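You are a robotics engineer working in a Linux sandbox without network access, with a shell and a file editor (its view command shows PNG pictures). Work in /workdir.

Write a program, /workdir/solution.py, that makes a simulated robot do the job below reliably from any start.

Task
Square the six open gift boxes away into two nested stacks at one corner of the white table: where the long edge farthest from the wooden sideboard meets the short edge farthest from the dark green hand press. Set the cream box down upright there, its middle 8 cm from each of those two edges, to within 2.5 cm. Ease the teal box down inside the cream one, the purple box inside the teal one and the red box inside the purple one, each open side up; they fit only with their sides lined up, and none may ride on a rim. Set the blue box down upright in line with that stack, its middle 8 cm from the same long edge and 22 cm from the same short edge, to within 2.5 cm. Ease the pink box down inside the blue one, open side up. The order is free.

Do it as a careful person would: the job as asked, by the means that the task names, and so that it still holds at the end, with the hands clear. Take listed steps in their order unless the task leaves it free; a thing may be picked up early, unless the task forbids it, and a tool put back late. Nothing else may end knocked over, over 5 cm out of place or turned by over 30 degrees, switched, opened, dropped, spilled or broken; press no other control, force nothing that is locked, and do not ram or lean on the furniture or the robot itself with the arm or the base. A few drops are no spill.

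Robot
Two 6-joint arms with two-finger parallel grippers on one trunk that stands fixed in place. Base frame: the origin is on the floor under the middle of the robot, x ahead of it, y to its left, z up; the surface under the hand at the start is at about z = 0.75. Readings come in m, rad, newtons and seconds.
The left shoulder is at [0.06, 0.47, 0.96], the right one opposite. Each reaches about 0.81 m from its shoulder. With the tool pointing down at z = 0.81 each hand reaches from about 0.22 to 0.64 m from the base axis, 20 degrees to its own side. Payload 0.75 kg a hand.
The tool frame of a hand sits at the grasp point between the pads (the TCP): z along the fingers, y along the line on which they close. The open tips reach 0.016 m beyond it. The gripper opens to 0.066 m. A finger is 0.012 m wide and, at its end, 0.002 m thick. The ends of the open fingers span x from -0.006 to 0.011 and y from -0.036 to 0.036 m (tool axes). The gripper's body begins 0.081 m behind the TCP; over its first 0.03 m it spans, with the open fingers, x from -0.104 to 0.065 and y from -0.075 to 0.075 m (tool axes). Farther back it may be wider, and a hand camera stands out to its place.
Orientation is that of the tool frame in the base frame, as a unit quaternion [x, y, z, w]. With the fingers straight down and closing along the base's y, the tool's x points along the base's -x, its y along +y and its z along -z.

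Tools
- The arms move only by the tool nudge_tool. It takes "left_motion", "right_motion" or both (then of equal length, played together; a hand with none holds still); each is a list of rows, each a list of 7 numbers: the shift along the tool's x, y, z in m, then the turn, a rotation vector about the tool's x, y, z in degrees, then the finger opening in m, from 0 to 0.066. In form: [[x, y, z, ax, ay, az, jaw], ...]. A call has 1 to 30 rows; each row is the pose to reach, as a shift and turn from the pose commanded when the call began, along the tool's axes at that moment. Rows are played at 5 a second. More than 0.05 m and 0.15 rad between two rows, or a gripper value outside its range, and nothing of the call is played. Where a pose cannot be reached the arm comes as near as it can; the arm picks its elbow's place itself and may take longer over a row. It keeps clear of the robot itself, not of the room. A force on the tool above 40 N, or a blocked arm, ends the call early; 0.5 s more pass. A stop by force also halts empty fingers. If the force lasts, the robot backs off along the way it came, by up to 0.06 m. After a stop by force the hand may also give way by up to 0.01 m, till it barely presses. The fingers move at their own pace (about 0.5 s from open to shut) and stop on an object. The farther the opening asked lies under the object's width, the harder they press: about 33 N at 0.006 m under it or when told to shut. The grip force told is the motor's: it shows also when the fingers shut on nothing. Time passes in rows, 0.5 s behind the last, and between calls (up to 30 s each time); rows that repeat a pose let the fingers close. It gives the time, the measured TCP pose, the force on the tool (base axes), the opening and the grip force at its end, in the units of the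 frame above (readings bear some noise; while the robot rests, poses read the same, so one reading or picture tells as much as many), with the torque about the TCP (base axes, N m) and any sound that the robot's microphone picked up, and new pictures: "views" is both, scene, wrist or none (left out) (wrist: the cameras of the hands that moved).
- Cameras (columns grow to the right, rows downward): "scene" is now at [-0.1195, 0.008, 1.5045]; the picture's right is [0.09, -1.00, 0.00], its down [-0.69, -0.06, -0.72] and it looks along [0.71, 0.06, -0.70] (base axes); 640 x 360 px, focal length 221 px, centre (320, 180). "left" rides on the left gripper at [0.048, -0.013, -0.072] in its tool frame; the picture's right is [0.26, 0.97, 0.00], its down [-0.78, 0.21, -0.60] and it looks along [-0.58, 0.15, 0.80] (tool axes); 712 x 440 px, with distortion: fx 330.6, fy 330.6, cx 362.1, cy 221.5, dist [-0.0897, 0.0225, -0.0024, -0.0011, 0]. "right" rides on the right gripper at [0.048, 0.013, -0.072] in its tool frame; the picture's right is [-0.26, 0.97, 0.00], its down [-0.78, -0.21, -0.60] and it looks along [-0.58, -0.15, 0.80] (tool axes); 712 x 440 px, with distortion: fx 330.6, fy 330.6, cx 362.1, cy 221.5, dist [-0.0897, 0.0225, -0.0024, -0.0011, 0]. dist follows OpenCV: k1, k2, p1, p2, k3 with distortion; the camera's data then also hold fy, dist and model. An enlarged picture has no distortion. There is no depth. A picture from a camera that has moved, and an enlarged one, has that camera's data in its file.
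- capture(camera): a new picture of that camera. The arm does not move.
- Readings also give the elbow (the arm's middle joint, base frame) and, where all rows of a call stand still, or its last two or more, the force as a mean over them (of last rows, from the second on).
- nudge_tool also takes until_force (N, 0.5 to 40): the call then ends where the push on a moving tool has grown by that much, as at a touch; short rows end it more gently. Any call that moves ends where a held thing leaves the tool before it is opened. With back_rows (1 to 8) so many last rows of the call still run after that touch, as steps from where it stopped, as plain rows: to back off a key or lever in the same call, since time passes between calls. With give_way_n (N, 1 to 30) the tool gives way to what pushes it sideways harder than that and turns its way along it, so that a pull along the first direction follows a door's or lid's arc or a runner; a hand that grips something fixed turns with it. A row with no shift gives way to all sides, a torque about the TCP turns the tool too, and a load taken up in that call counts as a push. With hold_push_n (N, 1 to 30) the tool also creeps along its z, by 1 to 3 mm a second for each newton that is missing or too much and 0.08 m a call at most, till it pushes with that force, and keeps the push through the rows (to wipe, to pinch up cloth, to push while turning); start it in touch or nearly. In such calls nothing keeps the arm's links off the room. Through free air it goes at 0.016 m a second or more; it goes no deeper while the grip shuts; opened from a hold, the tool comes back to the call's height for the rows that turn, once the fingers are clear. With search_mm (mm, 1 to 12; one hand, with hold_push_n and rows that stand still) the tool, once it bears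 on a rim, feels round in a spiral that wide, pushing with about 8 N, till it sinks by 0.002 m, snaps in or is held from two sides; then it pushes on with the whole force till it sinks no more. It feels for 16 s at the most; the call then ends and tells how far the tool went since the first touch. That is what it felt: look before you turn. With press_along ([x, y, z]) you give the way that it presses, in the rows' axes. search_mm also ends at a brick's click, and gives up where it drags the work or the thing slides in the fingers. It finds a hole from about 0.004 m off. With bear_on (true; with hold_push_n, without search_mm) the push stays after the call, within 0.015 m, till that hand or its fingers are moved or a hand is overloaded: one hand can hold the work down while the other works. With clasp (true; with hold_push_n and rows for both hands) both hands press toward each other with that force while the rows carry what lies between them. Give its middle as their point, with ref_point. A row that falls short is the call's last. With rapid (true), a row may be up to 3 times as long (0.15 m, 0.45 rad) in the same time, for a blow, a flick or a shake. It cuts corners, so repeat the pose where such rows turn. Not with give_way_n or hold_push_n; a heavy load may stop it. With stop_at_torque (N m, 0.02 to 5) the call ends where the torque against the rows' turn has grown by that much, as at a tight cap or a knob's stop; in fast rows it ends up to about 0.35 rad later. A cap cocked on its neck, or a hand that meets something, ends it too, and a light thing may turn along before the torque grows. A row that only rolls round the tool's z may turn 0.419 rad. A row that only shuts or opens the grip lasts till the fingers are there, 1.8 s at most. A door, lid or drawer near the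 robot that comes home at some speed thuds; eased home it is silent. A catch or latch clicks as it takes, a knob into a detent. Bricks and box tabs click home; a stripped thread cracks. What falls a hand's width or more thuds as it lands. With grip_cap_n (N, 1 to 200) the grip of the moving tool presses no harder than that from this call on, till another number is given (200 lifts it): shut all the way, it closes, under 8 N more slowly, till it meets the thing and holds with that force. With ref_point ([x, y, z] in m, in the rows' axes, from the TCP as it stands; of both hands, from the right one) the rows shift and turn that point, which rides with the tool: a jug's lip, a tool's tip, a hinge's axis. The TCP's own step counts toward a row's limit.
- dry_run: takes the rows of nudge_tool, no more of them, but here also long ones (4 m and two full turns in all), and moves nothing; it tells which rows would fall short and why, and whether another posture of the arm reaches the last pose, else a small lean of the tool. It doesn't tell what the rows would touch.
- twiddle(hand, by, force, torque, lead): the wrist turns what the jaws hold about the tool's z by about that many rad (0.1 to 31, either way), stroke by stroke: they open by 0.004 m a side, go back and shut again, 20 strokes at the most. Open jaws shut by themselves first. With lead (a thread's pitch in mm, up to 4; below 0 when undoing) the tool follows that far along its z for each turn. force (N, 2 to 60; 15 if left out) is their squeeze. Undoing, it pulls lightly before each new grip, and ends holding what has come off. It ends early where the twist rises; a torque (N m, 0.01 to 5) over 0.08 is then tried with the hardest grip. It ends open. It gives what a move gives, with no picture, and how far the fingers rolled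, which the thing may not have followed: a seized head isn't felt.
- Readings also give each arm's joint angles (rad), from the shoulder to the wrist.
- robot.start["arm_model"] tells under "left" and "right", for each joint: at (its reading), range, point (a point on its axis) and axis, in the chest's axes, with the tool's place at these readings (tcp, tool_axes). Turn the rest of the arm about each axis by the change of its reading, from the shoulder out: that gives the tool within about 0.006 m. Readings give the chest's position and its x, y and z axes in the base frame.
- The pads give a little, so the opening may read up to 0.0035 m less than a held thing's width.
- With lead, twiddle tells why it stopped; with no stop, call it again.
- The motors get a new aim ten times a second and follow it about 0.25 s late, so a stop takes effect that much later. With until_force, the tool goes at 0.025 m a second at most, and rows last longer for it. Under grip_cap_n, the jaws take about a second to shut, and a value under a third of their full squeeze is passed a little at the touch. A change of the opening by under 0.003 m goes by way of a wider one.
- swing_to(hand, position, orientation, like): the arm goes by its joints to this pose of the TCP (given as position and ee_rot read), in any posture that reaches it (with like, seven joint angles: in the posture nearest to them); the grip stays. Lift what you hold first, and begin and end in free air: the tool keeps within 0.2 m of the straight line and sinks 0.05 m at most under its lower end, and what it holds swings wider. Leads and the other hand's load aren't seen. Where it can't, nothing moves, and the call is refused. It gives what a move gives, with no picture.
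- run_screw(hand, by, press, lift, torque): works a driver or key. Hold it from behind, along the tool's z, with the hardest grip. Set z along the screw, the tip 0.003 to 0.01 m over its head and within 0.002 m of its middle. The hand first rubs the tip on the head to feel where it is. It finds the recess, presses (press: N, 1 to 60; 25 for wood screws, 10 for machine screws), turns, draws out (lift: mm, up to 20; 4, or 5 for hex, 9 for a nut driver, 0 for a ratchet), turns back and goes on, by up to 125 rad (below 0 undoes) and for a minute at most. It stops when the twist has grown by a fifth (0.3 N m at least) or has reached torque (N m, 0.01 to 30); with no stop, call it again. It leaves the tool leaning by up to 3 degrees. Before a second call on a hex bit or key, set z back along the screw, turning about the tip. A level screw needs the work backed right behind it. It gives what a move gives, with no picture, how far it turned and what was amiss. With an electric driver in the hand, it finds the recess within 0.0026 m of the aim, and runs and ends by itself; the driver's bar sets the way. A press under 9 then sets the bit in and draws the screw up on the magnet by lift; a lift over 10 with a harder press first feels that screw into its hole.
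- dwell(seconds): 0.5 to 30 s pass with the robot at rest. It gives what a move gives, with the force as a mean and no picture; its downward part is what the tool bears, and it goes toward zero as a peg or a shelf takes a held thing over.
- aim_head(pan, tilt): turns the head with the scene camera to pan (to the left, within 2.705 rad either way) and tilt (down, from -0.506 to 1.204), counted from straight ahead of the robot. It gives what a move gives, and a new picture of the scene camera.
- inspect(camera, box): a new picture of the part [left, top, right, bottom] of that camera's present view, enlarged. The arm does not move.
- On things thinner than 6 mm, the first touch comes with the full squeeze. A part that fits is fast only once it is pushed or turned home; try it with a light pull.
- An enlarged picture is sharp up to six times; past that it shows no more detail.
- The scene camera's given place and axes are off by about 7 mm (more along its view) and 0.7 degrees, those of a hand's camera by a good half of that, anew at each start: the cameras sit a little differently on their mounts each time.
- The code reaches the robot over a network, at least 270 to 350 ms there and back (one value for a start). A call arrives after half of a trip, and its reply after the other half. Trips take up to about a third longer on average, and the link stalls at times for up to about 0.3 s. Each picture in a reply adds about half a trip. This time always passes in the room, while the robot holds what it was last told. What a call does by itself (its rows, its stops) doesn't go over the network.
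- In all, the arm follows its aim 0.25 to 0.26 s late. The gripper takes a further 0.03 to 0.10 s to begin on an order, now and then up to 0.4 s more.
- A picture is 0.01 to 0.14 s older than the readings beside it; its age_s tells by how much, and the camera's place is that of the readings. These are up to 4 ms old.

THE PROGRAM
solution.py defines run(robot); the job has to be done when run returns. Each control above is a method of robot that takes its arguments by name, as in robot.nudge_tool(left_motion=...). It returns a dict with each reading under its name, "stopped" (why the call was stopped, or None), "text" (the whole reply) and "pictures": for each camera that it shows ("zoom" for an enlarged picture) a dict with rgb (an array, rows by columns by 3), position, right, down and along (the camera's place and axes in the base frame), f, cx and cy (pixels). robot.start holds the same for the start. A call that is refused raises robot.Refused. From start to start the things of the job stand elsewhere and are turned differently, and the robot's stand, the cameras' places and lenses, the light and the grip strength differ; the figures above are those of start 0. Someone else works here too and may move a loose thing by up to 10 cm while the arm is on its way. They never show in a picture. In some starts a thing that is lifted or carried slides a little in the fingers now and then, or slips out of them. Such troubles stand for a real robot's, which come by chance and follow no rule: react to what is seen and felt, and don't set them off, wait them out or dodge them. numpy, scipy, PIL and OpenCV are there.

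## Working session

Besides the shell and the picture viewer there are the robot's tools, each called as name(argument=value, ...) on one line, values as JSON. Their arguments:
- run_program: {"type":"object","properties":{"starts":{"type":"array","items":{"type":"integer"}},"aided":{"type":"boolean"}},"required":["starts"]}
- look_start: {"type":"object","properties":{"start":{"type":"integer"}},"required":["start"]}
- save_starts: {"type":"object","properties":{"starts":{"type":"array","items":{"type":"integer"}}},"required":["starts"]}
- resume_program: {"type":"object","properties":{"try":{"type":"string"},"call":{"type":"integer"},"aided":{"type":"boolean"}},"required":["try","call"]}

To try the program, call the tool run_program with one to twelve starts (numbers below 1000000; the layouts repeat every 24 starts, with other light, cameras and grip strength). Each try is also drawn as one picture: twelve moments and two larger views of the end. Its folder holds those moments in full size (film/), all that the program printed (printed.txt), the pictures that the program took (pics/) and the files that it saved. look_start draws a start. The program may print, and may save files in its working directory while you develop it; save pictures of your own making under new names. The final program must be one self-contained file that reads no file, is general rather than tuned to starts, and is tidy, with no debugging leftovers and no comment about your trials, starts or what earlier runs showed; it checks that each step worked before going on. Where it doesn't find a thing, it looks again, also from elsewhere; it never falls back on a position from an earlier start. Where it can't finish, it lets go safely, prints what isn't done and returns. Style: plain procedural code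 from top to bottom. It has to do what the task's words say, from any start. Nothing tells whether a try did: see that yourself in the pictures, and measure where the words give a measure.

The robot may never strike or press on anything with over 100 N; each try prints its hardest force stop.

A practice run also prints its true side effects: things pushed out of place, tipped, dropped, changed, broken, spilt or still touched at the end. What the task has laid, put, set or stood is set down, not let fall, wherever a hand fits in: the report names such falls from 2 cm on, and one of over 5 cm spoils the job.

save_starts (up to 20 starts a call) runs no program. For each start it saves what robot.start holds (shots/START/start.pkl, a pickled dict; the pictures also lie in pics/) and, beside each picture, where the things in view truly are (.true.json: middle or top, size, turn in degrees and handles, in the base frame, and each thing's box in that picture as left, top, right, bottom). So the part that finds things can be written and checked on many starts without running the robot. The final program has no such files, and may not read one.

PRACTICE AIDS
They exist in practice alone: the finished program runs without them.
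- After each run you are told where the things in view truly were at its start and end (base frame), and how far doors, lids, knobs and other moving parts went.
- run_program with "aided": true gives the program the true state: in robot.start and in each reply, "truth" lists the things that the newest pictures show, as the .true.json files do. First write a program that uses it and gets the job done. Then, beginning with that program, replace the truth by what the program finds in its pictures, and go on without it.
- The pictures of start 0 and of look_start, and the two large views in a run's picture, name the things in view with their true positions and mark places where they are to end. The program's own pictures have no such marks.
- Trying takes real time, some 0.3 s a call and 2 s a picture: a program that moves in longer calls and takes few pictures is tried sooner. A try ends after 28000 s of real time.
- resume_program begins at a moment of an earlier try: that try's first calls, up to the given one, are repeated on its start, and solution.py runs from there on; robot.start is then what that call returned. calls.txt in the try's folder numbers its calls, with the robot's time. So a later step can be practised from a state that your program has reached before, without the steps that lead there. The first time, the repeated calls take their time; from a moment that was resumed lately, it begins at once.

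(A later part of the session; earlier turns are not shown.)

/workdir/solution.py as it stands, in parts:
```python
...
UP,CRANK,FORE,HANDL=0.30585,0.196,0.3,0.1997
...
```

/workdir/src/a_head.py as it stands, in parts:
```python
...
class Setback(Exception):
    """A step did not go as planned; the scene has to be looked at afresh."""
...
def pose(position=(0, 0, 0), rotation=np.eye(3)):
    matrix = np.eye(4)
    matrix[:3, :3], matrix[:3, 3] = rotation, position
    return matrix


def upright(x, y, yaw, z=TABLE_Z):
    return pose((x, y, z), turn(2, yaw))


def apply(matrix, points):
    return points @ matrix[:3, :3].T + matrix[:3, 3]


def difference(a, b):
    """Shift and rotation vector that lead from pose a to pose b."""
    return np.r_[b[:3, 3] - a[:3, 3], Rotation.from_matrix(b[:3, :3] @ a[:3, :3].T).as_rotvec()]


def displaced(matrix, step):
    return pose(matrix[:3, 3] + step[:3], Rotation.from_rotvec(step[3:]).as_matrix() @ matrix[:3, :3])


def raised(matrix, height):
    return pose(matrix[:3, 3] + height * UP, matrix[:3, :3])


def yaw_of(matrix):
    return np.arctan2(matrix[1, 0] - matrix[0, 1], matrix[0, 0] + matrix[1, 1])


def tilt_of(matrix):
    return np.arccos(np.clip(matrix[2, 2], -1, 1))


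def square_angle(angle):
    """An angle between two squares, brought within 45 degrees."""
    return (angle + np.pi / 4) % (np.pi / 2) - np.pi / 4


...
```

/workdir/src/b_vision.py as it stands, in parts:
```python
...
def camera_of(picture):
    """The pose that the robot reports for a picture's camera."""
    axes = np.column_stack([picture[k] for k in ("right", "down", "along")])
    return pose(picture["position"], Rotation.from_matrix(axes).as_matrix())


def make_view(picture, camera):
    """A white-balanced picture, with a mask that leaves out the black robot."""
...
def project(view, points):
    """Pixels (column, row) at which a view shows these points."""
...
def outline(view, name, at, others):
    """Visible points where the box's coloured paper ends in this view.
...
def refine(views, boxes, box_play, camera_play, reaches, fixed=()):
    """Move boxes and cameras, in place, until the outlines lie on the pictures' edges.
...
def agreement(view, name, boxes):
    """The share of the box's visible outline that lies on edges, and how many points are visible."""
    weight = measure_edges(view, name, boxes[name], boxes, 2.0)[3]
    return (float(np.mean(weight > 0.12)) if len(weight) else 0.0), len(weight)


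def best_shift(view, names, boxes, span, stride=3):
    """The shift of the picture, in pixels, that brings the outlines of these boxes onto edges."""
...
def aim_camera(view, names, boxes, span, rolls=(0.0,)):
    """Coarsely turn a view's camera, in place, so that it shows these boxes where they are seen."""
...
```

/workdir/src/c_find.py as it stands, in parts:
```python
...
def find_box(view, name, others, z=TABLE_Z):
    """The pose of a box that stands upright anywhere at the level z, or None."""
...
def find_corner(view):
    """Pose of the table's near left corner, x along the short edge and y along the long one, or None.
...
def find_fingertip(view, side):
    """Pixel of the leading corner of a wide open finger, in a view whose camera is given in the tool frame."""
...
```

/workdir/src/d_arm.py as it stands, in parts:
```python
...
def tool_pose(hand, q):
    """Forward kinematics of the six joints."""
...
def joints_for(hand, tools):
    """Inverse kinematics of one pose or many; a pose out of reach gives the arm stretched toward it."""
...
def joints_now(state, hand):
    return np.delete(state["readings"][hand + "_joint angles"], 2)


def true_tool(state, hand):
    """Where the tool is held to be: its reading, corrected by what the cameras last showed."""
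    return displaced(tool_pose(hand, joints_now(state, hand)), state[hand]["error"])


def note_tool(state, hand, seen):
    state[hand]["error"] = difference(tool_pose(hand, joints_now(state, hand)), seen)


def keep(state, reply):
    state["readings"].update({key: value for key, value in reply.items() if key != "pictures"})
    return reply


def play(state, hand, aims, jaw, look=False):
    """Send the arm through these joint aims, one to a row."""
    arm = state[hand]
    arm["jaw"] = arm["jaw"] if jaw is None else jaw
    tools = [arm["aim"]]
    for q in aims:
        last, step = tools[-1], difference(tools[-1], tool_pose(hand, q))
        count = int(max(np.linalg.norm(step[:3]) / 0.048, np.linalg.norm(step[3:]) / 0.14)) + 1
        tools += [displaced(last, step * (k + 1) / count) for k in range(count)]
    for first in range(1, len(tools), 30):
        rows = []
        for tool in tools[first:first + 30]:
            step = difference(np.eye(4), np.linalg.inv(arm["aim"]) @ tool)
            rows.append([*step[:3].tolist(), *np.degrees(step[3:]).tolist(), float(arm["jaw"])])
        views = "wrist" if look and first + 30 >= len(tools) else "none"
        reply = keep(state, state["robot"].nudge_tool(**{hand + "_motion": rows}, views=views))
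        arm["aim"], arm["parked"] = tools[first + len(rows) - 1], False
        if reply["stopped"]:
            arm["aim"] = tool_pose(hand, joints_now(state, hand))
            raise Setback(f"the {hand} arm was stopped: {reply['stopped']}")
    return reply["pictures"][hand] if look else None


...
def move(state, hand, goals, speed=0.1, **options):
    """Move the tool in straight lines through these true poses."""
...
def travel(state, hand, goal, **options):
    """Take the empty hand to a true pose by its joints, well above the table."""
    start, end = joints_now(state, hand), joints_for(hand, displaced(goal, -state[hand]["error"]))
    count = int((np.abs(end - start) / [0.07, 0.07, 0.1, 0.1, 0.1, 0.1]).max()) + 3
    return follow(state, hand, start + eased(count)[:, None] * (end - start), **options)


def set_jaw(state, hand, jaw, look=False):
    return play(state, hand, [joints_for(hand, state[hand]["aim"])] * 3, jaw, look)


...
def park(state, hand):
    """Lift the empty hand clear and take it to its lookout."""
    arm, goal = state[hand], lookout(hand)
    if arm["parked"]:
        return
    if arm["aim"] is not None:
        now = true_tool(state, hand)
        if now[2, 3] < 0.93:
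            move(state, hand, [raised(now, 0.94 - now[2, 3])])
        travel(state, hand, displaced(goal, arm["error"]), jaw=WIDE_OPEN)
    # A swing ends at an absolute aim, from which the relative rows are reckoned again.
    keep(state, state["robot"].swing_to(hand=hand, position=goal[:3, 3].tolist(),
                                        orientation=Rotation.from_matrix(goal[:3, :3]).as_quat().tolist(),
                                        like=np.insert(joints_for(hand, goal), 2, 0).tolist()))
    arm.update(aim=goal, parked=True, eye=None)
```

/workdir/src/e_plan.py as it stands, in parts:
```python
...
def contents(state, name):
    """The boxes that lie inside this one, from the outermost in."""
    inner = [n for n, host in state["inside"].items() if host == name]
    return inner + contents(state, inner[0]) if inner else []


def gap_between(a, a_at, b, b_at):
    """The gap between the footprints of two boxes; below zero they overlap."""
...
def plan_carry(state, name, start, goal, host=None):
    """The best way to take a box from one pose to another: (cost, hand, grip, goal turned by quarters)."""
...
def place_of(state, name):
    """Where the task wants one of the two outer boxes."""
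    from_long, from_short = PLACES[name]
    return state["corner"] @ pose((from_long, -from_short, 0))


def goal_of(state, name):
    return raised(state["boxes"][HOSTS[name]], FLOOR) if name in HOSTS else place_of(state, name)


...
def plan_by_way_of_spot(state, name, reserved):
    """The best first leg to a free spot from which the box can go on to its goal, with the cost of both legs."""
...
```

```bash
cd /workdir && cat > src/f_look.py <<'EOF'


# ---------------------------------------------------------------- looking

WORKPLACE = np.array([0.44, 0.03, 0.77])
HAND_PLAY = np.array([0.012, 0.012, 0.012, 0.1, 0.1, 0.1])
SLIGHT = np.array([0.001, 0.001, 0.001, 0.003, 0.003, 0.003])
ROLLS = np.radians([0, -3, 3, -6, 6])


def look_at(state, camera, centre, half_width):
    """An enlarged view about a point, from the head's camera or from that of a parked hand."""
    eye = state["eyes"][camera]
    size = np.array(eye["image"].shape[1::-1])
    depth = (centre - eye["camera"][:3, 3]) @ eye["camera"][:3, 2]
    reach = size / 2 * np.clip(2 * eye["f"] * half_width / depth / size[0], 1 / 6, 1)
    middle = np.clip(project(eye, centre), reach, size - reach)
    box = np.round(np.r_[middle - reach, middle + reach]).astype(int).tolist()
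    return make_view(state["robot"].inspect(camera=camera, box=box)["pictures"]["zoom"], eye["camera"])


def calibrate_mount(state, hand, picture):
    """Learn where a hand's camera truly sits from the pixels at which it sees the wide open fingertips."""
    arm = state[hand]
    view = make_view(picture, arm["given mount"])
    for side in (-1, 1):
        pixel = find_fingertip(view, side)
        if pixel is not None:
            arm["tips"].setdefault(side, []).append(pixel)
    if arm["tips"]:
        tips = np.array([TIP_CORNER + (0, side * WIDE_OPEN / 2, 0) for side in arm["tips"]])
        pixels = np.array([np.median(found, axis=0) for found in arm["tips"].values()])
        shift = least_squares(lambda s: np.r_[(project(view, tips - s) - pixels).ravel(), s / 0.008],
                              np.zeros(3), x_scale=0.001).x
        arm["mount"] = pose(shift) @ arm["given mount"]


def put(state, name, at):
    """Note a new pose for a box, and for all that it holds."""
    change = at @ np.linalg.inv(state["boxes"][name])
    for n in [name] + contents(state, name):
        state["boxes"][n] = change @ state["boxes"][n]


def side_view(state, hand):
    """A view of all the boxes from a parked hand, its camera's pose fitted to those that are known."""
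    arm, boxes, eye = state[hand], state["boxes"], state["eyes"][hand]
    if not arm["aimed"]:
        eye["camera"] = displaced(tool_pose(hand, joints_now(state, hand)), arm["error parked"]) @ arm["mount"]
    view = look_at(state, hand, WORKPLACE + (-0.02, 0.05, 0), 0.3)
    if not arm["aimed"]:
        aim_camera(view, list(boxes), boxes, 90, ROLLS)
        refine([view], boxes, {}, [HAND_PLAY], (10, 10) + COARSE, fixed=list(boxes))
    return view


def survey(state):
    """Park both hands and find where the boxes stand."""
    boxes, eyes = state["boxes"], state["eyes"]
    for hand in SENSE:
        park(state, hand)
    scene = look_at(state, "scene", WORKPLACE, 0.45)
    refine([scene], boxes, {name: ON_TABLE / 4 for name in boxes}, [STILL], COARSE[2:])
    for name in [n for n in boxes if agreement(scene, n, boxes)[0] < 0.4]:
        del boxes[name]
        state["inside"].pop(name, None)
    for name in ("red", "pink", "purple", "teal", "blue", "cream"):
        if name not in boxes:
            at = find_box(scene, name, boxes)
            if at is not None:
                boxes[name] = at
    scene_play = np.array([0, 0, 0.01, 0.015, 0.015, 0]) * (state["corner"] is None)
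    refine([scene], boxes, {name: ON_TABLE / 4 for name in boxes}, [scene_play], COARSE[2:])
    views = {"scene": scene, **{hand: side_view(state, hand) for hand in SENSE}}
    refine(list(views.values()), boxes, {name: ON_TABLE / 4 for name in boxes}, [scene_play, HAND_PLAY, HAND_PLAY],
           COARSE[2:] + FINE)
    for camera, view in views.items():
        eyes[camera]["camera"] = view["camera"]
    for hand in SENSE:
        note_tool(state, hand, views[hand]["camera"] @ np.linalg.inv(state[hand]["mount"]))
        state[hand].update({"error parked": state[hand]["error"], "aimed": True})
    if state["corner"] is None:
        state["corner"] = find_corner(scene)
    return views


def sight(state, hand, picture, name, span):
    """Find the true pose of a hand from its camera's picture of the box below it."""
    boxes, mount = state["boxes"], state[hand]["mount"]
    expected = true_tool(state, hand) @ mount
    view = make_view(picture, expected)
    aim_camera(view, list(boxes), boxes, span, ROLLS if span > 50 else (0,))
    refine([view], boxes, {name: ON_TABLE / 20}, [HAND_PLAY], (10, 10) + COARSE, fixed=[n for n in boxes if n != name])
    share, count = agreement(view, name, boxes)
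    if share < 0.5 or count < 25 or np.linalg.norm(difference(expected, view["camera"])[:3]) > 0.03:
        raise Setback(f"the {name} box is not where it was")
    note_tool(state, hand, view["camera"] @ np.linalg.inv(mount))
    return view


def check_grip(state, hand, picture, name, grip):
    """The grip (the tool's pose in the box's frame) as the hand's camera now shows it."""
    if state["readings"][hand + "_width"] < 0.0008:
        raise Setback(f"the {name} box is not between the fingers")
    tool = true_tool(state, hand)
    put(state, name, tool @ np.linalg.inv(grip))
    load = {n: state["boxes"][n] for n in [name] + contents(state, name)}
    view = make_view(picture, tool @ state[hand]["mount"])
    refine([view], load, {name: IN_HAND / 3}, [STILL], (16, 16, 10, 10) + COARSE)
    if agreement(view, name, load)[0] > 0.45:
        put(state, name, load[name])
    return np.linalg.inv(state["boxes"][name]) @ tool


def centre_on(views, boxes, name, span):
    """Coarsely shift a box, in place, to where two views show its outline."""
    middle = boxes[name][:3, 3] + BOXES[name][1] / 2 * UP
    slopes = [(project(view, middle + 0.001 * np.eye(3)) - project(view, middle)).T / 0.001 for view in views]
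    shifts = [best_shift(view, [name], boxes, span)[0] for view in views]
    step = np.linalg.lstsq(np.vstack(slopes), np.concatenate(shifts), rcond=None)[0]
    boxes[name] = displaced(boxes[name], np.r_[step, 0, 0, 0])


def watch_load(state, hand, name, grip, host, coarse=False):
    """Find the held box, and the one it is to enter, from the head and from the idle hand."""
    boxes = state["boxes"]
    put(state, name, true_tool(state, hand) @ np.linalg.inv(grip))
    seen = dict(boxes)
    views = [look_at(state, camera, boxes[name][:3, 3], 0.2 if coarse else 0.14) for camera in ("scene", OTHER[hand])]
    if coarse:
        centre_on(views, seen, name, 45)
    below = [n for n in boxes if n == host or host in contents(state, n)]
    refine(views, seen, {name: IN_HAND, **{n: ON_TABLE / 4 for n in below}}, [STILL, SLIGHT], (10, 10) + COARSE,
           fixed=[n for n in boxes if n not in below + [name] + contents(state, name)])
    for n in [name] + below[-1:]:
        if min(agreement(view, n, seen)[0] for view in views) < 0.35:
            raise Setback(f"the {n} box is not seen where it should be")
    boxes.update({n: seen[n] for n in below})
    put(state, name, seen[name])
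    note_tool(state, hand, seen[name] @ grip)
    return views
EOF
cat > src/g_carry.py <<'EOF'


# ---------------------------------------------------------------- moving one box

def bottom_corners(name, at):
    return apply(at, BOXES[name][0] * (SIDES + np.roll(SIDES, 1, 0)))


def pick(state, hand, name, grip):
    """Pinch a wall of the box, guided by the hand's camera; returns the grip as it came out."""
    boxes = state["boxes"]
    picture = travel(state, hand, raised(boxes[name] @ grip, 0.09), jaw=WIDE_OPEN, look=True)
    calibrate_mount(state, hand, picture)
    sight(state, hand, picture, name, 90)
    for height, tolerance in ((0.045, 0.02), (GRIP_DEPTH[name] + 0.007, 0.004), (0, 0.0025)):
        for _ in range(4):
            picture = move(state, hand, [raised(boxes[name] @ grip, height)], speed=0.06, jaw=APPROACH_JAW, look=True)
            sight(state, hand, picture, name, 45)
            miss = difference(raised(boxes[name] @ grip, height), true_tool(state, hand))
            if max(np.linalg.norm(miss[:2]), 2 * abs(miss[2]), 0.08 * np.linalg.norm(miss[3:])) < tolerance:
                break
    grip = np.linalg.inv(boxes[name]) @ true_tool(state, hand)
    return check_grip(state, hand, set_jaw(state, hand, 0.0, look=True), name, grip)


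def carrying_height(state, name, start, goal):
    """The level at which the underside of the box clears all that lies on its straight way."""
    load = [name] + contents(state, name)
    route = [displaced(start, t * difference(start, goal)) for t in np.linspace(0.15, 1, 18)]
    tops = [at[2, 3] + BOXES[n][1] for n, at in state["boxes"].items()
            if n not in load and any(gap_between(name, step, n, at) < 0.02 for step in route)]
    return max(tops + [TABLE_Z + 0.005]) + 0.028


def carry(state, hand, name, grip, goal):
    """Lift the box and take it, level, to above its goal."""
    start = state["boxes"][name]
    start = upright(*start[:2, 3], yaw_of(start), start[2, 3])
    level = carrying_height(state, name, start, goal)
    for at, speed in ((start, 0.06), (goal, 0.12)):
        picture = move(state, hand, [raised(at, level - at[2, 3]) @ grip], speed=speed, look=True)
        grip = check_grip(state, hand, picture, name, grip)
    return grip


def steer(state, hand, name, grip, host, goal):
    """Move the held box toward a pose given in its host's frame; returns where its lower corners miss that pose."""
    boxes = state["boxes"]
    move(state, hand, [boxes.get(host, np.eye(4)) @ goal @ grip], speed=0.04)
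    watch_load(state, hand, name, grip, host)
    frame = np.linalg.inv(boxes.get(host, np.eye(4)))
    return bottom_corners(name, frame @ boxes[name]) - bottom_corners(name, goal)


def set_down(state, hand, name, grip, goal):
    """Lower the held box onto the table."""
    watch_load(state, hand, name, grip, None, coarse=True)
    for _ in range(3):
        if np.abs(steer(state, hand, name, grip, None, raised(goal, 0.008))).max() < 0.004:
            break
    for depth in (0.001, 0.002, 0.003):
        if steer(state, hand, name, grip, None, raised(goal, -depth))[:, 2].mean() - depth < 0.0015:
            break
    return upright(*state["boxes"][name][:2, 3], yaw_of(state["boxes"][name]))


def ease_in(state, hand, name, grip, host, goal):
    """Line the held box up over its host and lower it as far as the fingers let it go."""
    boxes = state["boxes"]
    goal = np.linalg.inv(boxes[host]) @ goal
    rim = BOXES[host][1] - FLOOR
    watch_load(state, hand, name, grip, host, coarse=True)
    steer(state, hand, name, grip, host, raised(goal, rim + 0.012))
    for _ in range(4):
        for _ in range(5):
            miss = steer(state, hand, name, grip, host, raised(goal, rim + 0.004))
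            if np.abs(miss[:, :2]).max() < 0.0012 and np.ptp(miss[:, 2]) < 0.002:
                break
        miss = steer(state, hand, name, grip, host, raised(goal, rim - 0.004))
        if miss[:, 2].max() < 0.003:
            break
    else:
        raise Setback(f"the {name} box does not go into the {host} one")
    tip = apply(grip, TIP_MIDDLE)
    rest = max(BOXES[host][1] - FLOOR - 0.004 - tip[2], -0.001)
    if rest > 0:
        goal = goal @ pose(-0.002 * SIDES[(SIDES @ tip).argmax()])
    steer(state, hand, name, grip, host, raised(goal, (rim + rest) / 2))
    steer(state, hand, name, grip, host, raised(goal, rest))
    state["inside"][name] = host
    return upright(*boxes[name][:2, 3], yaw_of(boxes[name]), boxes[host][2, 3] + FLOOR)


def let_go(state, hand, jaw):
    set_jaw(state, hand, jaw)
    move(state, hand, [raised(true_tool(state, hand), 0.035)], speed=0.05)


def shift_box(state, name, plan, host=None):
    _, hand, grip, goal = plan
    grip = carry(state, hand, name, pick(state, hand, name, grip), goal)
    at = ease_in(state, hand, name, grip, host, goal) if host else set_down(state, hand, name, grip, goal)
    put(state, name, at)
    let_go(state, hand, 0.007 if host else 0.016)
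EOF
cat > src/h_run.py <<'EOF'


# ---------------------------------------------------------------- the job

def begin(robot):
    state = {"robot": robot, "readings": {}, "boxes": {}, "inside": {}, "eyes": {}, "corner": None}
    keep(state, robot.start)
    for hand in SENSE:
        picture = robot.start["pictures"][hand]
        tool = pose(robot.start[hand + "_position"], Rotation.from_quat(robot.start[hand + "_ee_rot"]).as_matrix())
        mount = np.linalg.inv(tool) @ camera_of(picture)
        state[hand] = {"aim": None, "jaw": WIDE_OPEN, "learned": np.zeros((2, 6)), "parked": False, "aimed": False,
                       "error": np.zeros(6), "error parked": np.zeros(6), "tips": {}, "given mount": mount, "mount": mount}
        state["eyes"][hand] = make_view(picture, camera_of(picture))
        calibrate_mount(state, hand, picture)
        park(state, hand)
        calibrate_mount(state, hand, robot.capture(camera=hand)["pictures"][hand])
    picture = robot.aim_head(pan=0.05, tilt=0.88)["pictures"]["scene"]
    state["eyes"]["scene"] = make_view(picture, camera_of(picture))
    return state


def in_place(state, name):
    if name not in state["boxes"]:
        return False
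    if name in HOSTS:
        return state["inside"].get(name) == HOSTS[name]
    return np.linalg.norm(difference(place_of(state, name), state["boxes"][name])[:3]) < 0.012


def advance(state, name):
    """Make one move toward getting this box into its place."""
    boxes, goal = state["boxes"], goal_of(state, name)
    reserved = [n for n in PLACES if not in_place(state, n)]
    if name in PLACES:
        for other in boxes:
            if other != name and other not in state["inside"] and gap_between(name, goal, other, boxes[other]) < 0.01:
                return shift_box(state, other, plan_by_way_of_spot(state, other, reserved))
    direct = plan_carry(state, name, boxes[name], goal, HOSTS.get(name))
    if direct[0] > 6:
        relay = plan_by_way_of_spot(state, name, reserved)
        if relay[0] + 4 < direct[0]:
            return shift_box(state, name, relay)
    return shift_box(state, name, direct, HOSTS.get(name))


def run(robot):
    state = begin(robot)
    for _ in range(12):
        survey(state)
        left = [name for name in BOXES if not in_place(state, name)]
        if not left:
            return
        advance(state, left[0])
EOF
python3 - <<'EOF'
import re
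s=open('/workdir/src/d_arm.py').read()
s=s.replace('arm.update(aim=goal, parked=True, eye=None)','arm.update(aim=goal, parked=True, aimed=False)')
s=s.replace('arm["aim"], arm["parked"] = tools[first + len(rows) - 1], False','arm.update(aim=tools[first + len(rows) - 1], parked=False)')
open('/workdir/src/d_arm.py','w').write(s)
EOF
cat > trace.py <<'EOF'


# ======== development only
import pickle as _pickle, traceback as _tb, time as _time
np.set_printoptions(precision=1, suppress=True, linewidth=200)
_LOG=[];_TRUTH={};_S={}
_U=np.array([1e3,1e3,1e3,57.3,57.3,57.3])
class _Rec:
    def __init__(s,r):
        s.r=r;s.start=r.start;s.Refused=r.Refused;_LOG.append(('start',{},r.start))
    def __getattr__(s,k):
        def f(**kw):
            try: o=getattr(s.r,k)(**kw)
            except s.r.Refused as e:
                _LOG.append((k,kw,str(e)));print('REFUSED',k,e);raise
            _LOG.append((k,kw,o))
            if o.get('stopped'): print('   STOP',len(_LOG)-1,o['stopped'])
            return o
        return f
def _truth(state,name):
    for k,kw,o in _LOG[::-1][:2]:
        if isinstance(o,dict) and isinstance(o.get('truth'),list):
            key={'cream':'large','teal':'wide','purple':'tall','blue':'medium'}.get(name,'small')+' gift box'
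            c=[t for t in o['truth'] if t['name']==key]
            if c: return min(c,key=lambda t:np.linalg.norm(np.array(t['centre'])-state['boxes'][name][:3,3]))
def _wrap(name,after=None,before=None):
    f=globals()[name]
    def g(*a,**k):
        if before: before(*a,**k)
        o=f(*a,**k)
        if after: after(o,*a,**k)
        return o
    globals()[name]=g
def _n(): return '#%d'%(len(_LOG)-1)
def _ag(views,n,boxes): return '/'.join('%.2f:%d'%agreement(v,n,boxes) for v in views)
def _survey(o,state):
    B=state['boxes']
    print(_n(),'survey t=%.0f'%state['readings']['time'],'corner',None if state['corner'] is None else state['corner'][:2,3]*1e3,state['inside'],'errL',state['left']['error']*_U,'errR',state['right']['error']*_U)
    for n in B: print('     ',n,B[n][:3,3]*1e3,'%.1f'%np.degrees(square_angle(yaw_of(B[n]))),'tilt %.1f'%np.degrees(tilt_of(B[n])),_ag(o.values(),n,B))
def _sight(o,state,hand,picture,name,span):
    t=np.linalg.inv(state['boxes'][name])@true_tool(state,hand)
    print(_n(),'  sight',name,_ag([o],name,state['boxes']),'err',state[hand]['error']*_U,'miss',difference(state['boxes'][name]@_S['grip'],true_tool(state,hand))*_U)
def _grip(o,state,hand,picture,name,grip):
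    v=make_view(picture,true_tool(state,hand)@state[hand]['mount']);tip=apply(o,TIP_MIDDLE)
    print(_n(),'  grip',name,_ag([v],name,{name:state['boxes'][name]}),'w %.1f'%(state['readings'][hand+'_width']*1e3),'change',difference(grip,o)*_U,'depth %.1f wall %.1f'%((BOXES[name][1]-tip[2])*1e3,(np.abs(tip[:2]).max()-BOXES[name][0])*1e3))
def _watch(o,state,hand,name,grip,host,coarse=False):
    B=state['boxes'];s=''
    if host:
        r=np.linalg.inv(B[host])@B[name];d=B[name][:3,3]-B[host][:3,3]
        s='rel xy %s over rim %s yaw %.1f'%(d[:2]*1e3,(bottom_corners(name,r)[:,2]-BOXES[host][1])*1e3,np.degrees(square_angle(yaw_of(r))))+' host '+_ag(o,host,B)+str(B[host][:2,3]*1e3)
        a,b=_truth(state,name),_truth(state,host)
        if a and b: s+=' TRUE %s z %.0f yaw %.0f tilt %s'%((np.array(a['centre'])-b['centre'])[:2]*1e3,(a['foot_top_z'][0]-b['foot_top_z'][1])*1e3,(a['yaw']-b['yaw']+45)%90-45,a['tilt'])
    else:
        s='at %s z %s yaw %.1f'%(B[name][:2,3]*1e3,(bottom_corners(name,B[name])[:,2]-TABLE_Z)*1e3,np.degrees(square_angle(yaw_of(B[name]))))
        a=_truth(state,name)
        if a: s+=' TRUE %s %s tilt %s'%(a['centre'],a['foot_top_z'],a['tilt'])
    print(_n(),'  watch',name,_ag(o,name,B),s,'err',state[hand]['error']*_U)
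def _shift(state,name,plan,host=None):
    _S['grip']=plan[2]
    if plan[1]: print(_n(),'SHIFT',name,'->',host or plan[3][:2,3]*1e3,plan[1],'cost %.1f lean %.0f'%(plan[0],np.degrees(np.arccos(-plan[2][2,2]))),'q',joints_for(plan[1],state['boxes'][name]@plan[2]),joints_for(plan[1],plan[3]@plan[2]),'mount',(state[plan[1]]['mount']-state[plan[1]]['given mount'])[:3,3]*1e3,{k:len(v) for k,v in state[plan[1]]['tips'].items()})
def _follow(o,state,hand,path,**k):
    if _S.get('joints',1): print(_n(),'      joints miss',(joints_now(state,hand)-path[-1])*1e3,'tool',difference(tool_pose(hand,path[-1]),tool_pose(hand,joints_now(state,hand)))[:3]*1e3,'F',np.array(state['readings'][hand+'_force']))
_wrap('survey',_survey);_wrap('sight',_sight);_wrap('check_grip',_grip);_wrap('watch_load',_watch);_wrap('shift_box',None,_shift);_wrap('follow',_follow)
_run=run
def run(robot):
    t0=_time.process_time()
    try: _run(_Rec(robot))
    except Exception: print(_tb.format_exc())
    finally:
        if not getattr(robot,'replay',0):
            out=[]
            for k,kw,o in _LOG:
                if isinstance(o,dict) and o.get('pictures'):
                    o={**o,'pictures':{c:{**p,'rgb':cv2.imencode('.png',np.asarray(p['rgb']))[1]} for c,p in o['pictures'].items()}}
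                out.append((k,kw,o))
            _pickle.dump(out,open('log.pkl','wb'))
        print('\n'*40+'calls',len(_LOG),'pics',sum(len(o.get('pictures',{})) for k,kw,o in _LOG if isinstance(o,dict)),'cpu %.0f'%(_time.process_time()-t0))
EOF
cat > build.sh <<'EOF'
#!/bin/bash
cd /workdir
cat src/*.py > solution.py
if [ "$1" != final ]; then cat trace.py >> solution.py; fi
python3 -c "import ast;ast.parse(open('/workdir/solution.py').read())" && wc -l solution.py
EOF
chmod +x build.sh && ./build.sh && python3 -m pyflakes solution.py 2>&1 | head
```

```text
1103 solution.py
python3.13: No module named pyflakes
```

run_program(starts=[0], aided=true)

```text
start 0: the program ran to its end; ended at 141 s after 70 calls; force stops 0; side effects: stock box was dropped, not set down; tall gift box was let fall 7 cm into its place; picture: runs/007_start0/film.png
truly, at the start (base frame, m): large gift box middle [0.428, 0.02, 0.771], turned 0.0 degrees; table front strip top [0.46, -0.75, 0.75], turned -90.0 degrees; wide gift box middle [0.55, 0.15, 0.773], turned -90.0 degrees; spare box top [0.428, 0.02, 0.754], turned 0.0 degrees; tall gift box middle [0.577, 0.027, 0.778], turned -68.0 degrees; stock box top [0.55, 0.15, 0.754], turned -90.0 degrees; small gift box middle [0.405, -0.147, 0.768], turned 137.0 degrees; stock box top [0.577, 0.027, 0.754], turned -68.0 degrees; medium gift box middle [0.686, 0.177, 0.773], turned 98.0 degrees; small gift box middle [0.538, -0.112, 0.768], turned -9.0 degrees; resin pendant middle [0.663, -0.126, 0.752], turned -110.0 degrees; resin pendant middle [0.663, -0.196, 0.752], turned -60.0 degrees; resin pendant middle [0.673, -0.161, 0.752], turned -85.0 degrees
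truly, at the end (base frame, m): large gift box middle [0.415, 0.147, 0.771], turned 0.0 degrees; table front strip top [0.46, -0.75, 0.75], turned -90.0 degrees; wide gift box middle [0.414, 0.145, 0.777], turned -90.0 degrees; spare box top [0.415, 0.147, 0.754], turned 0.0 degrees; tall gift box middle [0.531, 0.029, 0.778], turned -64.0 degrees; stock box top [0.414, 0.145, 0.758], turned -90.0 degrees; small gift box middle [0.405, -0.147, 0.768], turned 137.0 degrees; stock box top [0.531, 0.029, 0.754], turned -64.0 degrees; medium gift box middle [0.686, 0.177, 0.773], turned 98.0 degrees; small gift box middle [0.538, -0.112, 0.768], turned -9.0 degrees; resin pendant middle [0.663, -0.126, 0.752], turned -110.0 degrees; uv lamp start key middle [0.78, -0.03, 0.829], slid to -0.0 (shut 0.0, open 0.002); resin pendant middle [0.673, -0.161, 0.752], turned -85.0 degrees; uv lamp tray middle [0.788, 0.01, 0.768], slid to 0.0 (shut 0.0, open 0.095); resin pendant middle [0.663, -0.196, 0.752], turned -60.0 degrees; uv resin lamp middle [0.81, 0.01, 0.79], turned -90.0 degrees
truly, parts that move: uv lamp tray slides from 0 (shut) to 95 (open) mm: 0 at the start, 0 to 0 on the way, 0 at the end; uv lamp start key slides from 0 (shut) to 2 (open) mm: -0 at the start, -0 to -0 on the way, -0 at the end
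.84:108
      purple [571.5  33.7 750. ] 23.2 tilt 0.0 0.69:142/0.80:142/0.79:139
      teal [407.9 148.8 753.5] 1.3 tilt 0.0 0.85:103/0.82:101/0.86:100
      blue [676.7 184.  750. ] 9.0 tilt 0.0 0.87:142/0.64:55/0.94:126
      cream [408.1 149.8 750. ] 1.4 tilt 0.0 0.64:142/0.87:114/0.75:116
#63 SHIFT purple -> teal left cost 6.6 lean 32 q [ 0.7  0.9  1.1  0.4  0.7 -0.7] [ 0.6  0.4  2.1  0.9  0.6 -1.7] mount [-0.4  1.8  5. ] {-1: 4, 1: 2}
#64       joints miss [3.3 0.  3.1 0.1 0.2 7.6] tool [-2.  -1.1 -1.2] F [-20.8  16.4  -1.7]
#64   sight purple 0.70:80 err [-4.3  5.   2.2 -1.8 -0.6  0.8] miss [ 4.   7.1 92.8 -0.3  1.7  0.6]
#65       joints miss [-0.8 -1.7  4.7  6.   0.7 -4.9] tool [-1.   0.4 -0.5] F [ 5.7 -3.7  5.1]
#65   sight purple 0.76:99 err [-3.6  5.3  1.9 -1.5 -0.5  0.9] miss [-0.3  0.9 44.2  0.2  0.3 -0.1]
#66       joints miss [ 0.5  4.2 -5.  -3.  10.8  1.8] tool [-1.2  0.4 -1.8] F [ 1.8 -1.   5.3]
#66   sight purple 0.61:85 err [-2.4  5.8  2.9 -1.3 -0.3  1.1] miss [-0.5  0.8 16.2  0.6  0.6 -0. ]
#67       joints miss [-0.3  1.3  1.9 -1.7 -6.   1. ] tool [ 0.7  0.4 -1.2] F [ 6.2 -3.9  5.3]
#67   sight purple 0.58:83 err [-3.2  6.5  2.4 -1.1 -0.3  1.2] miss [-0.2  1.  -1.7  0.2 -0.2  0.2]
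#68       joints miss [ 0.8 -1.2 -4.6 -8.1  3.6  2.1] tool [ 0.7 -0.2  1.8] F [-20.3  15.4   2. ]
#68   sight purple 0.64:80 err [-2.5  7.1  1.8 -1.2 -0.2  1.4] miss [ 1.4  0.3  1.2  0.1 -0.2  0. ]
#69   grip purple 0.64:66 w 1.9 change [-1.  -0.7 -0.1  0.5  0.2 -0.1] depth 5.7 wall -1.7
#70       joints miss [  0.1  -4.    6.    0.6 -10.1  -2.8] tool [ 0.7 -0.3  1.1] F [-3.8  3.1 -8.6]
Traceback (most recent call last):
  File "solution.py", line 1093, in run
    try: _run(_Rec(robot))
         ~~~~^^^^^^^^^^^^^
  File "solution.py", line 1026, in run
    advance(state, left[0])
    ~~~~~~~^^^^^^^^^^^^^^^^
  File "solution.py", line 1016, in advance
    return shift_box(state, name, direct, HOSTS.get(name))
  File "solution.py", line 1056, in g
    o=f(*a,**k)
  File "solution.py", line 969, in shift_box
    grip = carry(state, hand, name, pick(state, hand, name, grip), goal)
  File "solution.py", line 910, in carry
    grip = check_grip(state, hand, picture, name, grip)
  File "solution.py", line 1056, in g
    o=f(*a,**k)
  File "solution.py", line 831, in check_grip
    raise Setback(f"the {name} box is not between the fingers")
<run_path>.Setback: the purple box is not between the fingers









































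calls 71 pics 54 cpu 15
```

```bash
cd /workdir && grep -v '^$' runs/007_start0/printed.txt | cut -c1-230 | head -130
```

```text
#8 survey t=6 corner [325.2 230.8] {} errL [-9.5 -2.4 -0.  -1.3 -2.   0.6] errR [ 3.9  4.1 -2.6 -1.3 -0.8  1.7]
      red [ 404.6 -141.6  750. ] -42.0 tilt 0.0 0.85:142/0.67:126/1.00:114
      pink [ 535.8 -104.7  750. ] -8.0 tilt 0.0 0.87:142/0.58:120/0.87:105
      purple [571.6  34.  750. ] 23.0 tilt 0.0 0.60:141/0.73:121/0.70:141
      teal [543.  154.8 750. ] 1.3 tilt 0.0 0.80:142/0.84:142/0.87:118
      blue [676.9 183.7 750. ] 9.0 tilt 0.0 0.93:126/0.58:48/0.96:115
      cream [423.9  24.  750. ] 0.8 tilt 0.0 0.80:158/0.79:174/0.88:174
#8 SHIFT cream -> [406.8 152.5] left cost 0.2 lean 8 q [ 0.9  0.8  1.3 -0.1  1.  -2.2] [ 0.7  0.5  1.8 -0.1  0.7 -2.3] mount [-0.4  1.8  5. ] {-1: 2, 1: 2}
#9       joints miss [ 0.3  2.9 -2.6 -2.4 -0.3  3.7] tool [ 0.6 -0.2 -0.8] F [-14.   17.   -0.5]
#9   sight cream 1.00:132 err [-7.9  2.4 -1.9 -1.8  0.5  0.4] miss [ 1.9  4.2 87.4 -0.4  2.4 -0.2]
#10       joints miss [-0.6 -3.8  1.8  2.5 -2.9  0.7] tool [ 0.2 -0.4  1.5] F [ 4.  -3.5  5.3]
#10   sight cream 0.98:116 err [-7.4  3.1 -2.2 -1.8  0.6  0.6] miss [ 0.4 -0.  46.1 -0.3  0.   0.3]
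#11       joints miss [ 0.1 -1.8  4.  -1.4 -1.6 -2.8] tool [-0.3  0.6 -0.1] F [ 4.3 -5.1  5.1]
#11   sight cream 0.78:106 err [-7.5  3.  -1.8 -2.   0.3  0.7] miss [-0.6  0.1 19.3 -0.1 -0.4 -0.1]
#12       joints miss [ 0.1  1.3  1.3  1.4 -0.8  1.7] tool [-0.6  0.2 -1.1] F [-2.2  1.1  5.8]
#12   sight cream 0.68:73 err [-7.2  3.4 -1.5 -2.  -0.   0.7] miss [-0.3  0.3 -0.8  0.  -0.2  0.1]
#13   grip cream 0.66:44 w 1.9 change [ 0.  -0.4 -0.4 -0.1  0.4  0.2] depth 12.4 wall -1.4
#14       joints miss [-0.4  0.5  5.9  4.2 -1.  -1.9] tool [-1.4  0.8 -2.1] F [-2.4  1.5 -9.8]
#14   grip cream 0.64:45 w 1.9 change [-0.1  0.  -0.4 -0.7 -0.2 -0.1] depth 12.7 wall -1.5
#15       joints miss [-0.8  1.4 -2.7  1.7  3.1 -2.6] tool [0.2 0.  0. ] F [ 13.5 -13.   -3.1]
#15   grip cream 0.71:49 w 1.9 change [-0.4 -0.1 -0.1 -0.1 -0.1  0.1] depth 12.9 wall -1.7
#17   watch cream 0.88:136/0.80:166 at [405.2 149.8] z [74.6 73.7 73.1 73.9] yaw 1.7 TRUE [0.411, 0.146, 0.847] [0.826, 0.868] tilt 0 err [-10.2   0.8  -3.3  -2.6  -0.7   1.3]
#18       joints miss [-0.5  4.  -0.5  1.9  3.1 -0.7] tool [-0.8  0.7 -1.7] F [-1.  -0.4  3.9]
#20   watch cream 0.87:133/0.77:162 at [405.7 153.6] z [4.7 5.4 6.9 6.2] yaw 1.7 TRUE [0.413, 0.151, 0.778] [0.755, 0.8] tilt 1 err [-10.3   1.   -3.4  -2.4  -0.2   1.7]
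#21       joints miss [ 1.4  0.4 -1.6 -4.3 -2.2  0.9] tool [ 0.8 -0.8  0.3] F [ 3.5 -2.2  6.1]
#23   watch cream 0.81:128/0.77:159 at [407.9 152. ] z [ 0.4  0.3 -0.3 -0.2] yaw 1.0 TRUE [0.414, 0.149, 0.772] [0.75, 0.793] tilt 0 err [-10.2   1.3  -2.8  -2.5  -0.2   1.7]
#25       joints miss [ 0.  -3.1  0.  -7.2 -2.7  4.5] tool [1.4 0.1 1.5] F [-1.5  2.2 -8.5]
#26       joints miss [ 0.   0.9 -2.6  0.5  3.  -2.1] tool [ 0.1 -0.1  0.3] F [-0.9  0.8 -9. ]
#27       joints miss [ 3.5 -3.2 -1.1 -6.1 -1.3  2.4] tool [-0.1  0.3  0.7] F [12.1  2.7  3.5]
#31 survey t=60 corner [325.2 230.8] {} errL [-10.4  -2.9  -0.6  -1.3  -2.    0.7] errR [ 5.2  4.2 -2.8 -1.4 -0.8  2. ]
      red [ 404.9 -141.8  750. ] -41.9 tilt 0.0 0.82:142/0.72:142/0.99:100
      pink [ 535.9 -104.9  750. ] -7.8 tilt 0.0 0.86:142/0.70:133/0.87:107
      purple [571.4  34.  750. ] 23.1 tilt 0.0 0.63:142/0.79:122/0.75:139
      teal [542.7 154.9 750. ] 1.2 tilt 0.0 0.75:124/0.76:130/0.75:120
      blue [676.7 183.9 750. ] 8.8 tilt 0.0 0.85:126/0.60:50/0.96:115
      cream [408.1 151.4 750. ] 1.1 tilt 0.0 0.80:174/0.94:168/0.92:174
#31 SHIFT teal -> cream left cost 0.3 lean 8 q [ 0.6  0.8  1.3  0.1  1.  -1. ] [ 0.8  0.5  1.8  0.1  0.8 -0.9] mount [-0.4  1.8  5. ] {-1: 3, 1: 2}
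#32       joints miss [-0.6 -1.3  1.   0.8 -2.5 -2.5] tool [ 0.4 -0.   0.4] F [-19.8  14.2  -2.1]
#32   sight teal 0.96:100 err [-8.1  2.4 -0.3 -2.  -0.2  0.6] miss [ 2.6  5.2 90.7 -0.9  1.7 -0.1]
#33       joints miss [-0.6 -3.4  5.5  0.7  0.  -3.7] tool [-0.9  0.8  0.2] F [ 5.3 -2.4  5.1]
#33   sight teal 0.86:96 err [-7.6  2.4 -0.3 -2.  -0.2  0.8] miss [-0.1  0.4 45.2  0.1  0.1 -0. ]
#34       joints miss [ 0.7  1.5 -4.8 -1.4  2.8 -0.9] tool [ 0.5 -0.5  0.5] F [ 3.8 -2.9  6.1]
#34   sight teal 0.78:87 err [-7.9  2.6  0.3 -1.9 -0.1  0.7] miss [ 0.4 -0.5 16.1  0.1 -0.  -0.1]
#35       joints miss [-0.1  2.9 -4.5 -0.6  4.6 -2.3] tool [ 0.1  0.  -0.3] F [ 3.8 -3.7  5.2]
#35   sight teal 0.76:78 err [-7.4  2.9  0.5 -1.9 -0.1  0.9] miss [ 0.5  0.1 -0.1  0.1  0.1  0.1]
#36   grip teal 0.75:61 w 1.9 change [-0.2  0.9  5.3 -0.1  3.6 -0.4] depth 1.9 wall -0.5
#37       joints miss [-0.9  1.6 -2.7  3.2  2.9  1.6] tool [-0.1 -0.1  0. ] F [-20.6  12.9  -3.3]
#37   grip teal 0.58:65 w 1.9 change [-0.2  0.1  3.1 -0.5 -2.1  0.1] depth -1.2 wall -0.9
#38       joints miss [ 0.4  4.1  1.2 -3.2  1.2  6. ] tool [-0.4  0.9 -2.2] F [ 14.6 -12.7  -2.2]
#38   grip teal 0.58:64 w 1.9 change [ 0.1 -0.7 -5.2  0.9 -2.8  0.3] depth 4.0 wall -1.8
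#40   watch teal 0.97:70/0.90:124 rel xy [-4.3 -1.9] over rim [37.7 38.7 44.5 43.5] yaw -0.1 host 0.79:112/0.85:135[407.7 151.5] TRUE [-4. -3.] z 39 yaw 0 tilt 4 err [-8.  -1.1 -1.6 -0.8  0.2  0.9]
#41       joints miss [-2.3 -1.4  3.3  3.4 -7.  -0.9] tool [ 0.7  0.1 -0.1] F [ 3.1 -2.1  5.5]
#43   watch teal 1.00:45/0.84:115 rel xy [0.8 0.4] over rim [11.3 11.4 11.9 11.8] yaw 0.2 host 0.76:90/0.72:101[407.6 151.7] TRUE [0. 0.] z 12 yaw 0 tilt 0 err [-7.6 -0.8 -1.6 -0.5  0.6  0.8]
#44       joints miss [-1.7  0.1 -0.6  2.4  4.1 -3.1] tool [-0.2  0.6  0. ] F [ 3.5 -2.4  5.1]
#46   watch teal 1.00:42/0.83:95 rel xy [-0.2  0.5] over rim [3.7 3.7 4.2 4.1] yaw -0.1 host 0.73:82/0.70:86[407.7 151.7] TRUE [-1.  0.] z 4 yaw 0 tilt 0 err [-7.3 -0.9 -1.6 -0.6  0.7  0.8]
#47       joints miss [-0.4 -1.4  1.8  2.1 -2.7 -3.7] tool [-0.1 -0.1  0.2] F [ 2.8 -2.1  6.5]
#49   watch teal 0.97:58/0.84:107 rel xy [-0.2 -0.6] over rim [-3.5 -3.7 -3.7 -3.5] yaw -0.0 host 0.70:114/0.75:114[407.6 151.7] TRUE [-1. -1.] z -4 yaw 0 tilt 0 err [-7.5 -1.2 -1.3 -0.6  0.7  0.9]
#50       joints miss [ 3.  -0.7 -1.2 -6.5  2.2  2.8] tool [-0.3 -0.3  0.5] F [ 3.8 -2.7  4.7]
#52   watch teal 0.71:34/0.81:85 rel xy [0.4 3.5] over rim [-21.  -19.6 -19.6 -21.1] yaw -0.0 host 0.70:106/0.74:115[407.7 151.7] TRUE [-1.  0.] z -19 yaw 0 tilt 0 err [-6.8  1.7 -2.4  0.1  0.9  1.1]
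#53       joints miss [ 0.2 -1.3  1.6  0.4 -3.5  3.3] tool [ 0.2 -0.3  0.3] F [ 3.4 -3.7  7.4]
#55   watch teal 1.00:16/0.85:78 rel xy [ 0.1 -1.7] over rim [-37.1 -38.  -38.4 -37.4] yaw -0.3 host 0.72:83/0.75:107[407.5 149.9] TRUE [-1. -2.] z -38 yaw 0 tilt 1 err [-7.2 -1.  -1.1 -0.3  0.7  1. ]
#57       joints miss [ 0.   1.4  0.4 -1.3 -0.4 -0.6] tool [-0.   0.3 -0.7] F [-1.   1.6 -8.9]
#58       joints miss [ 0.  -3.6  3.5 -1.2  0.  -2.8] tool [-0.5  0.8  0.5] F [-1.6  1.1 -8.9]
#59       joints miss [ 1.5 -1.2 -3.1 -2.1  2.7  0.4] tool [-0.   0.   1.1] F [12.2  2.7  4.2]
#63 survey t=116 corner [325.2 230.8] {'teal': 'cream'} errL [-10.5  -3.6  -1.8  -1.4  -1.9   0.6] errR [ 4.9  4.4 -2.7 -1.4 -0.8  2. ]
      red [ 404.8 -141.7  750. ] -41.9 tilt 0.0 0.82:142/0.70:142/1.00:103
      pink [ 535.8 -104.8  750. ] -7.9 tilt 0.0 0.87:142/0.71:133/0.84:108
      purple [571.5  33.7 750. ] 23.2 tilt 0.0 0.69:142/0.80:142/0.79:139
      teal [407.9 148.8 753.5] 1.3 tilt 0.0 0.85:103/0.82:101/0.86:100
      blue [676.7 184.  750. ] 9.0 tilt 0.0 0.87:142/0.64:55/0.94:126
      cream [408.1 149.8 750. ] 1.4 tilt 0.0 0.64:142/0.87:114/0.75:116
#63 SHIFT purple -> teal left cost 6.6 lean 32 q [ 0.7  0.9  1.1  0.4  0.7 -0.7] [ 0.6  0.4  2.1  0.9  0.6 -1.7] mount [-0.4  1.8  5. ] {-1: 4, 1: 2}
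#64       joints miss [3.3 0.  3.1 0.1 0.2 7.6] tool [-2.  -1.1 -1.2] F [-20.8  16.4  -1.7]
#64   sight purple 0.70:80 err [-4.3  5.   2.2 -1.8 -0.6  0.8] miss [ 4.   7.1 92.8 -0.3  1.7  0.6]
#65       joints miss [-0.8 -1.7  4.7  6.   0.7 -4.9] tool [-1.   0.4 -0.5] F [ 5.7 -3.7  5.1]
#65   sight purple 0.76:99 err [-3.6  5.3  1.9 -1.5 -0.5  0.9] miss [-0.3  0.9 44.2  0.2  0.3 -0.1]
#66       joints miss [ 0.5  4.2 -5.  -3.  10.8  1.8] tool [-1.2  0.4 -1.8] F [ 1.8 -1.   5.3]
#66   sight purple 0.61:85 err [-2.4  5.8  2.9 -1.3 -0.3  1.1] miss [-0.5  0.8 16.2  0.6  0.6 -0. ]
#67       joints miss [-0.3  1.3  1.9 -1.7 -6.   1. ] tool [ 0.7  0.4 -1.2] F [ 6.2 -3.9  5.3]
#67   sight purple 0.58:83 err [-3.2  6.5  2.4 -1.1 -0.3  1.2] miss [-0.2  1.  -1.7  0.2 -0.2  0.2]
#68       joints miss [ 0.8 -1.2 -4.6 -8.1  3.6  2.1] tool [ 0.7 -0.2  1.8] F [-20.3  15.4   2. ]
#68   sight purple 0.64:80 err [-2.5  7.1  1.8 -1.2 -0.2  1.4] miss [ 1.4  0.3  1.2  0.1 -0.2  0. ]
#69   grip purple 0.64:66 w 1.9 change [-1.  -0.7 -0.1  0.5  0.2 -0.1] depth 5.7 wall -1.7
#70       joints miss [  0.1  -4.    6.    0.6 -10.1  -2.8] tool [ 0.7 -0.3  1.1] F [-3.8  3.1 -8.6]
Traceback (most recent call last):
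  File "solution.py", line 1093, in run
    try: _run(_Rec(robot))
         ~~~~^^^^^^^^^^^^^
  File "solution.py", line 1026, in run
    advance(state, left[0])
    ~~~~~~~^^^^^^^^^^^^^^^^
  File "solution.py", line 1016, in advance
    return shift_box(state, name, direct, HOSTS.get(name))
  File "solution.py", line 1056, in g
    o=f(*a,**k)
  File "solution.py", line 969, in shift_box
    grip = carry(state, hand, name, pick(state, hand, name, grip), goal)
  File "solution.py", line 910, in carry
    grip = check_grip(state, hand, picture, name, grip)
  File "solution.py", line 1056, in g
    o=f(*a,**k)
  File "solution.py", line 831, in check_grip
    raise Setback(f"the {name} box is not between the fingers")
<run_path>.Setback: the purple box is not between the fingers
calls 71 pics 54 cpu 15
```

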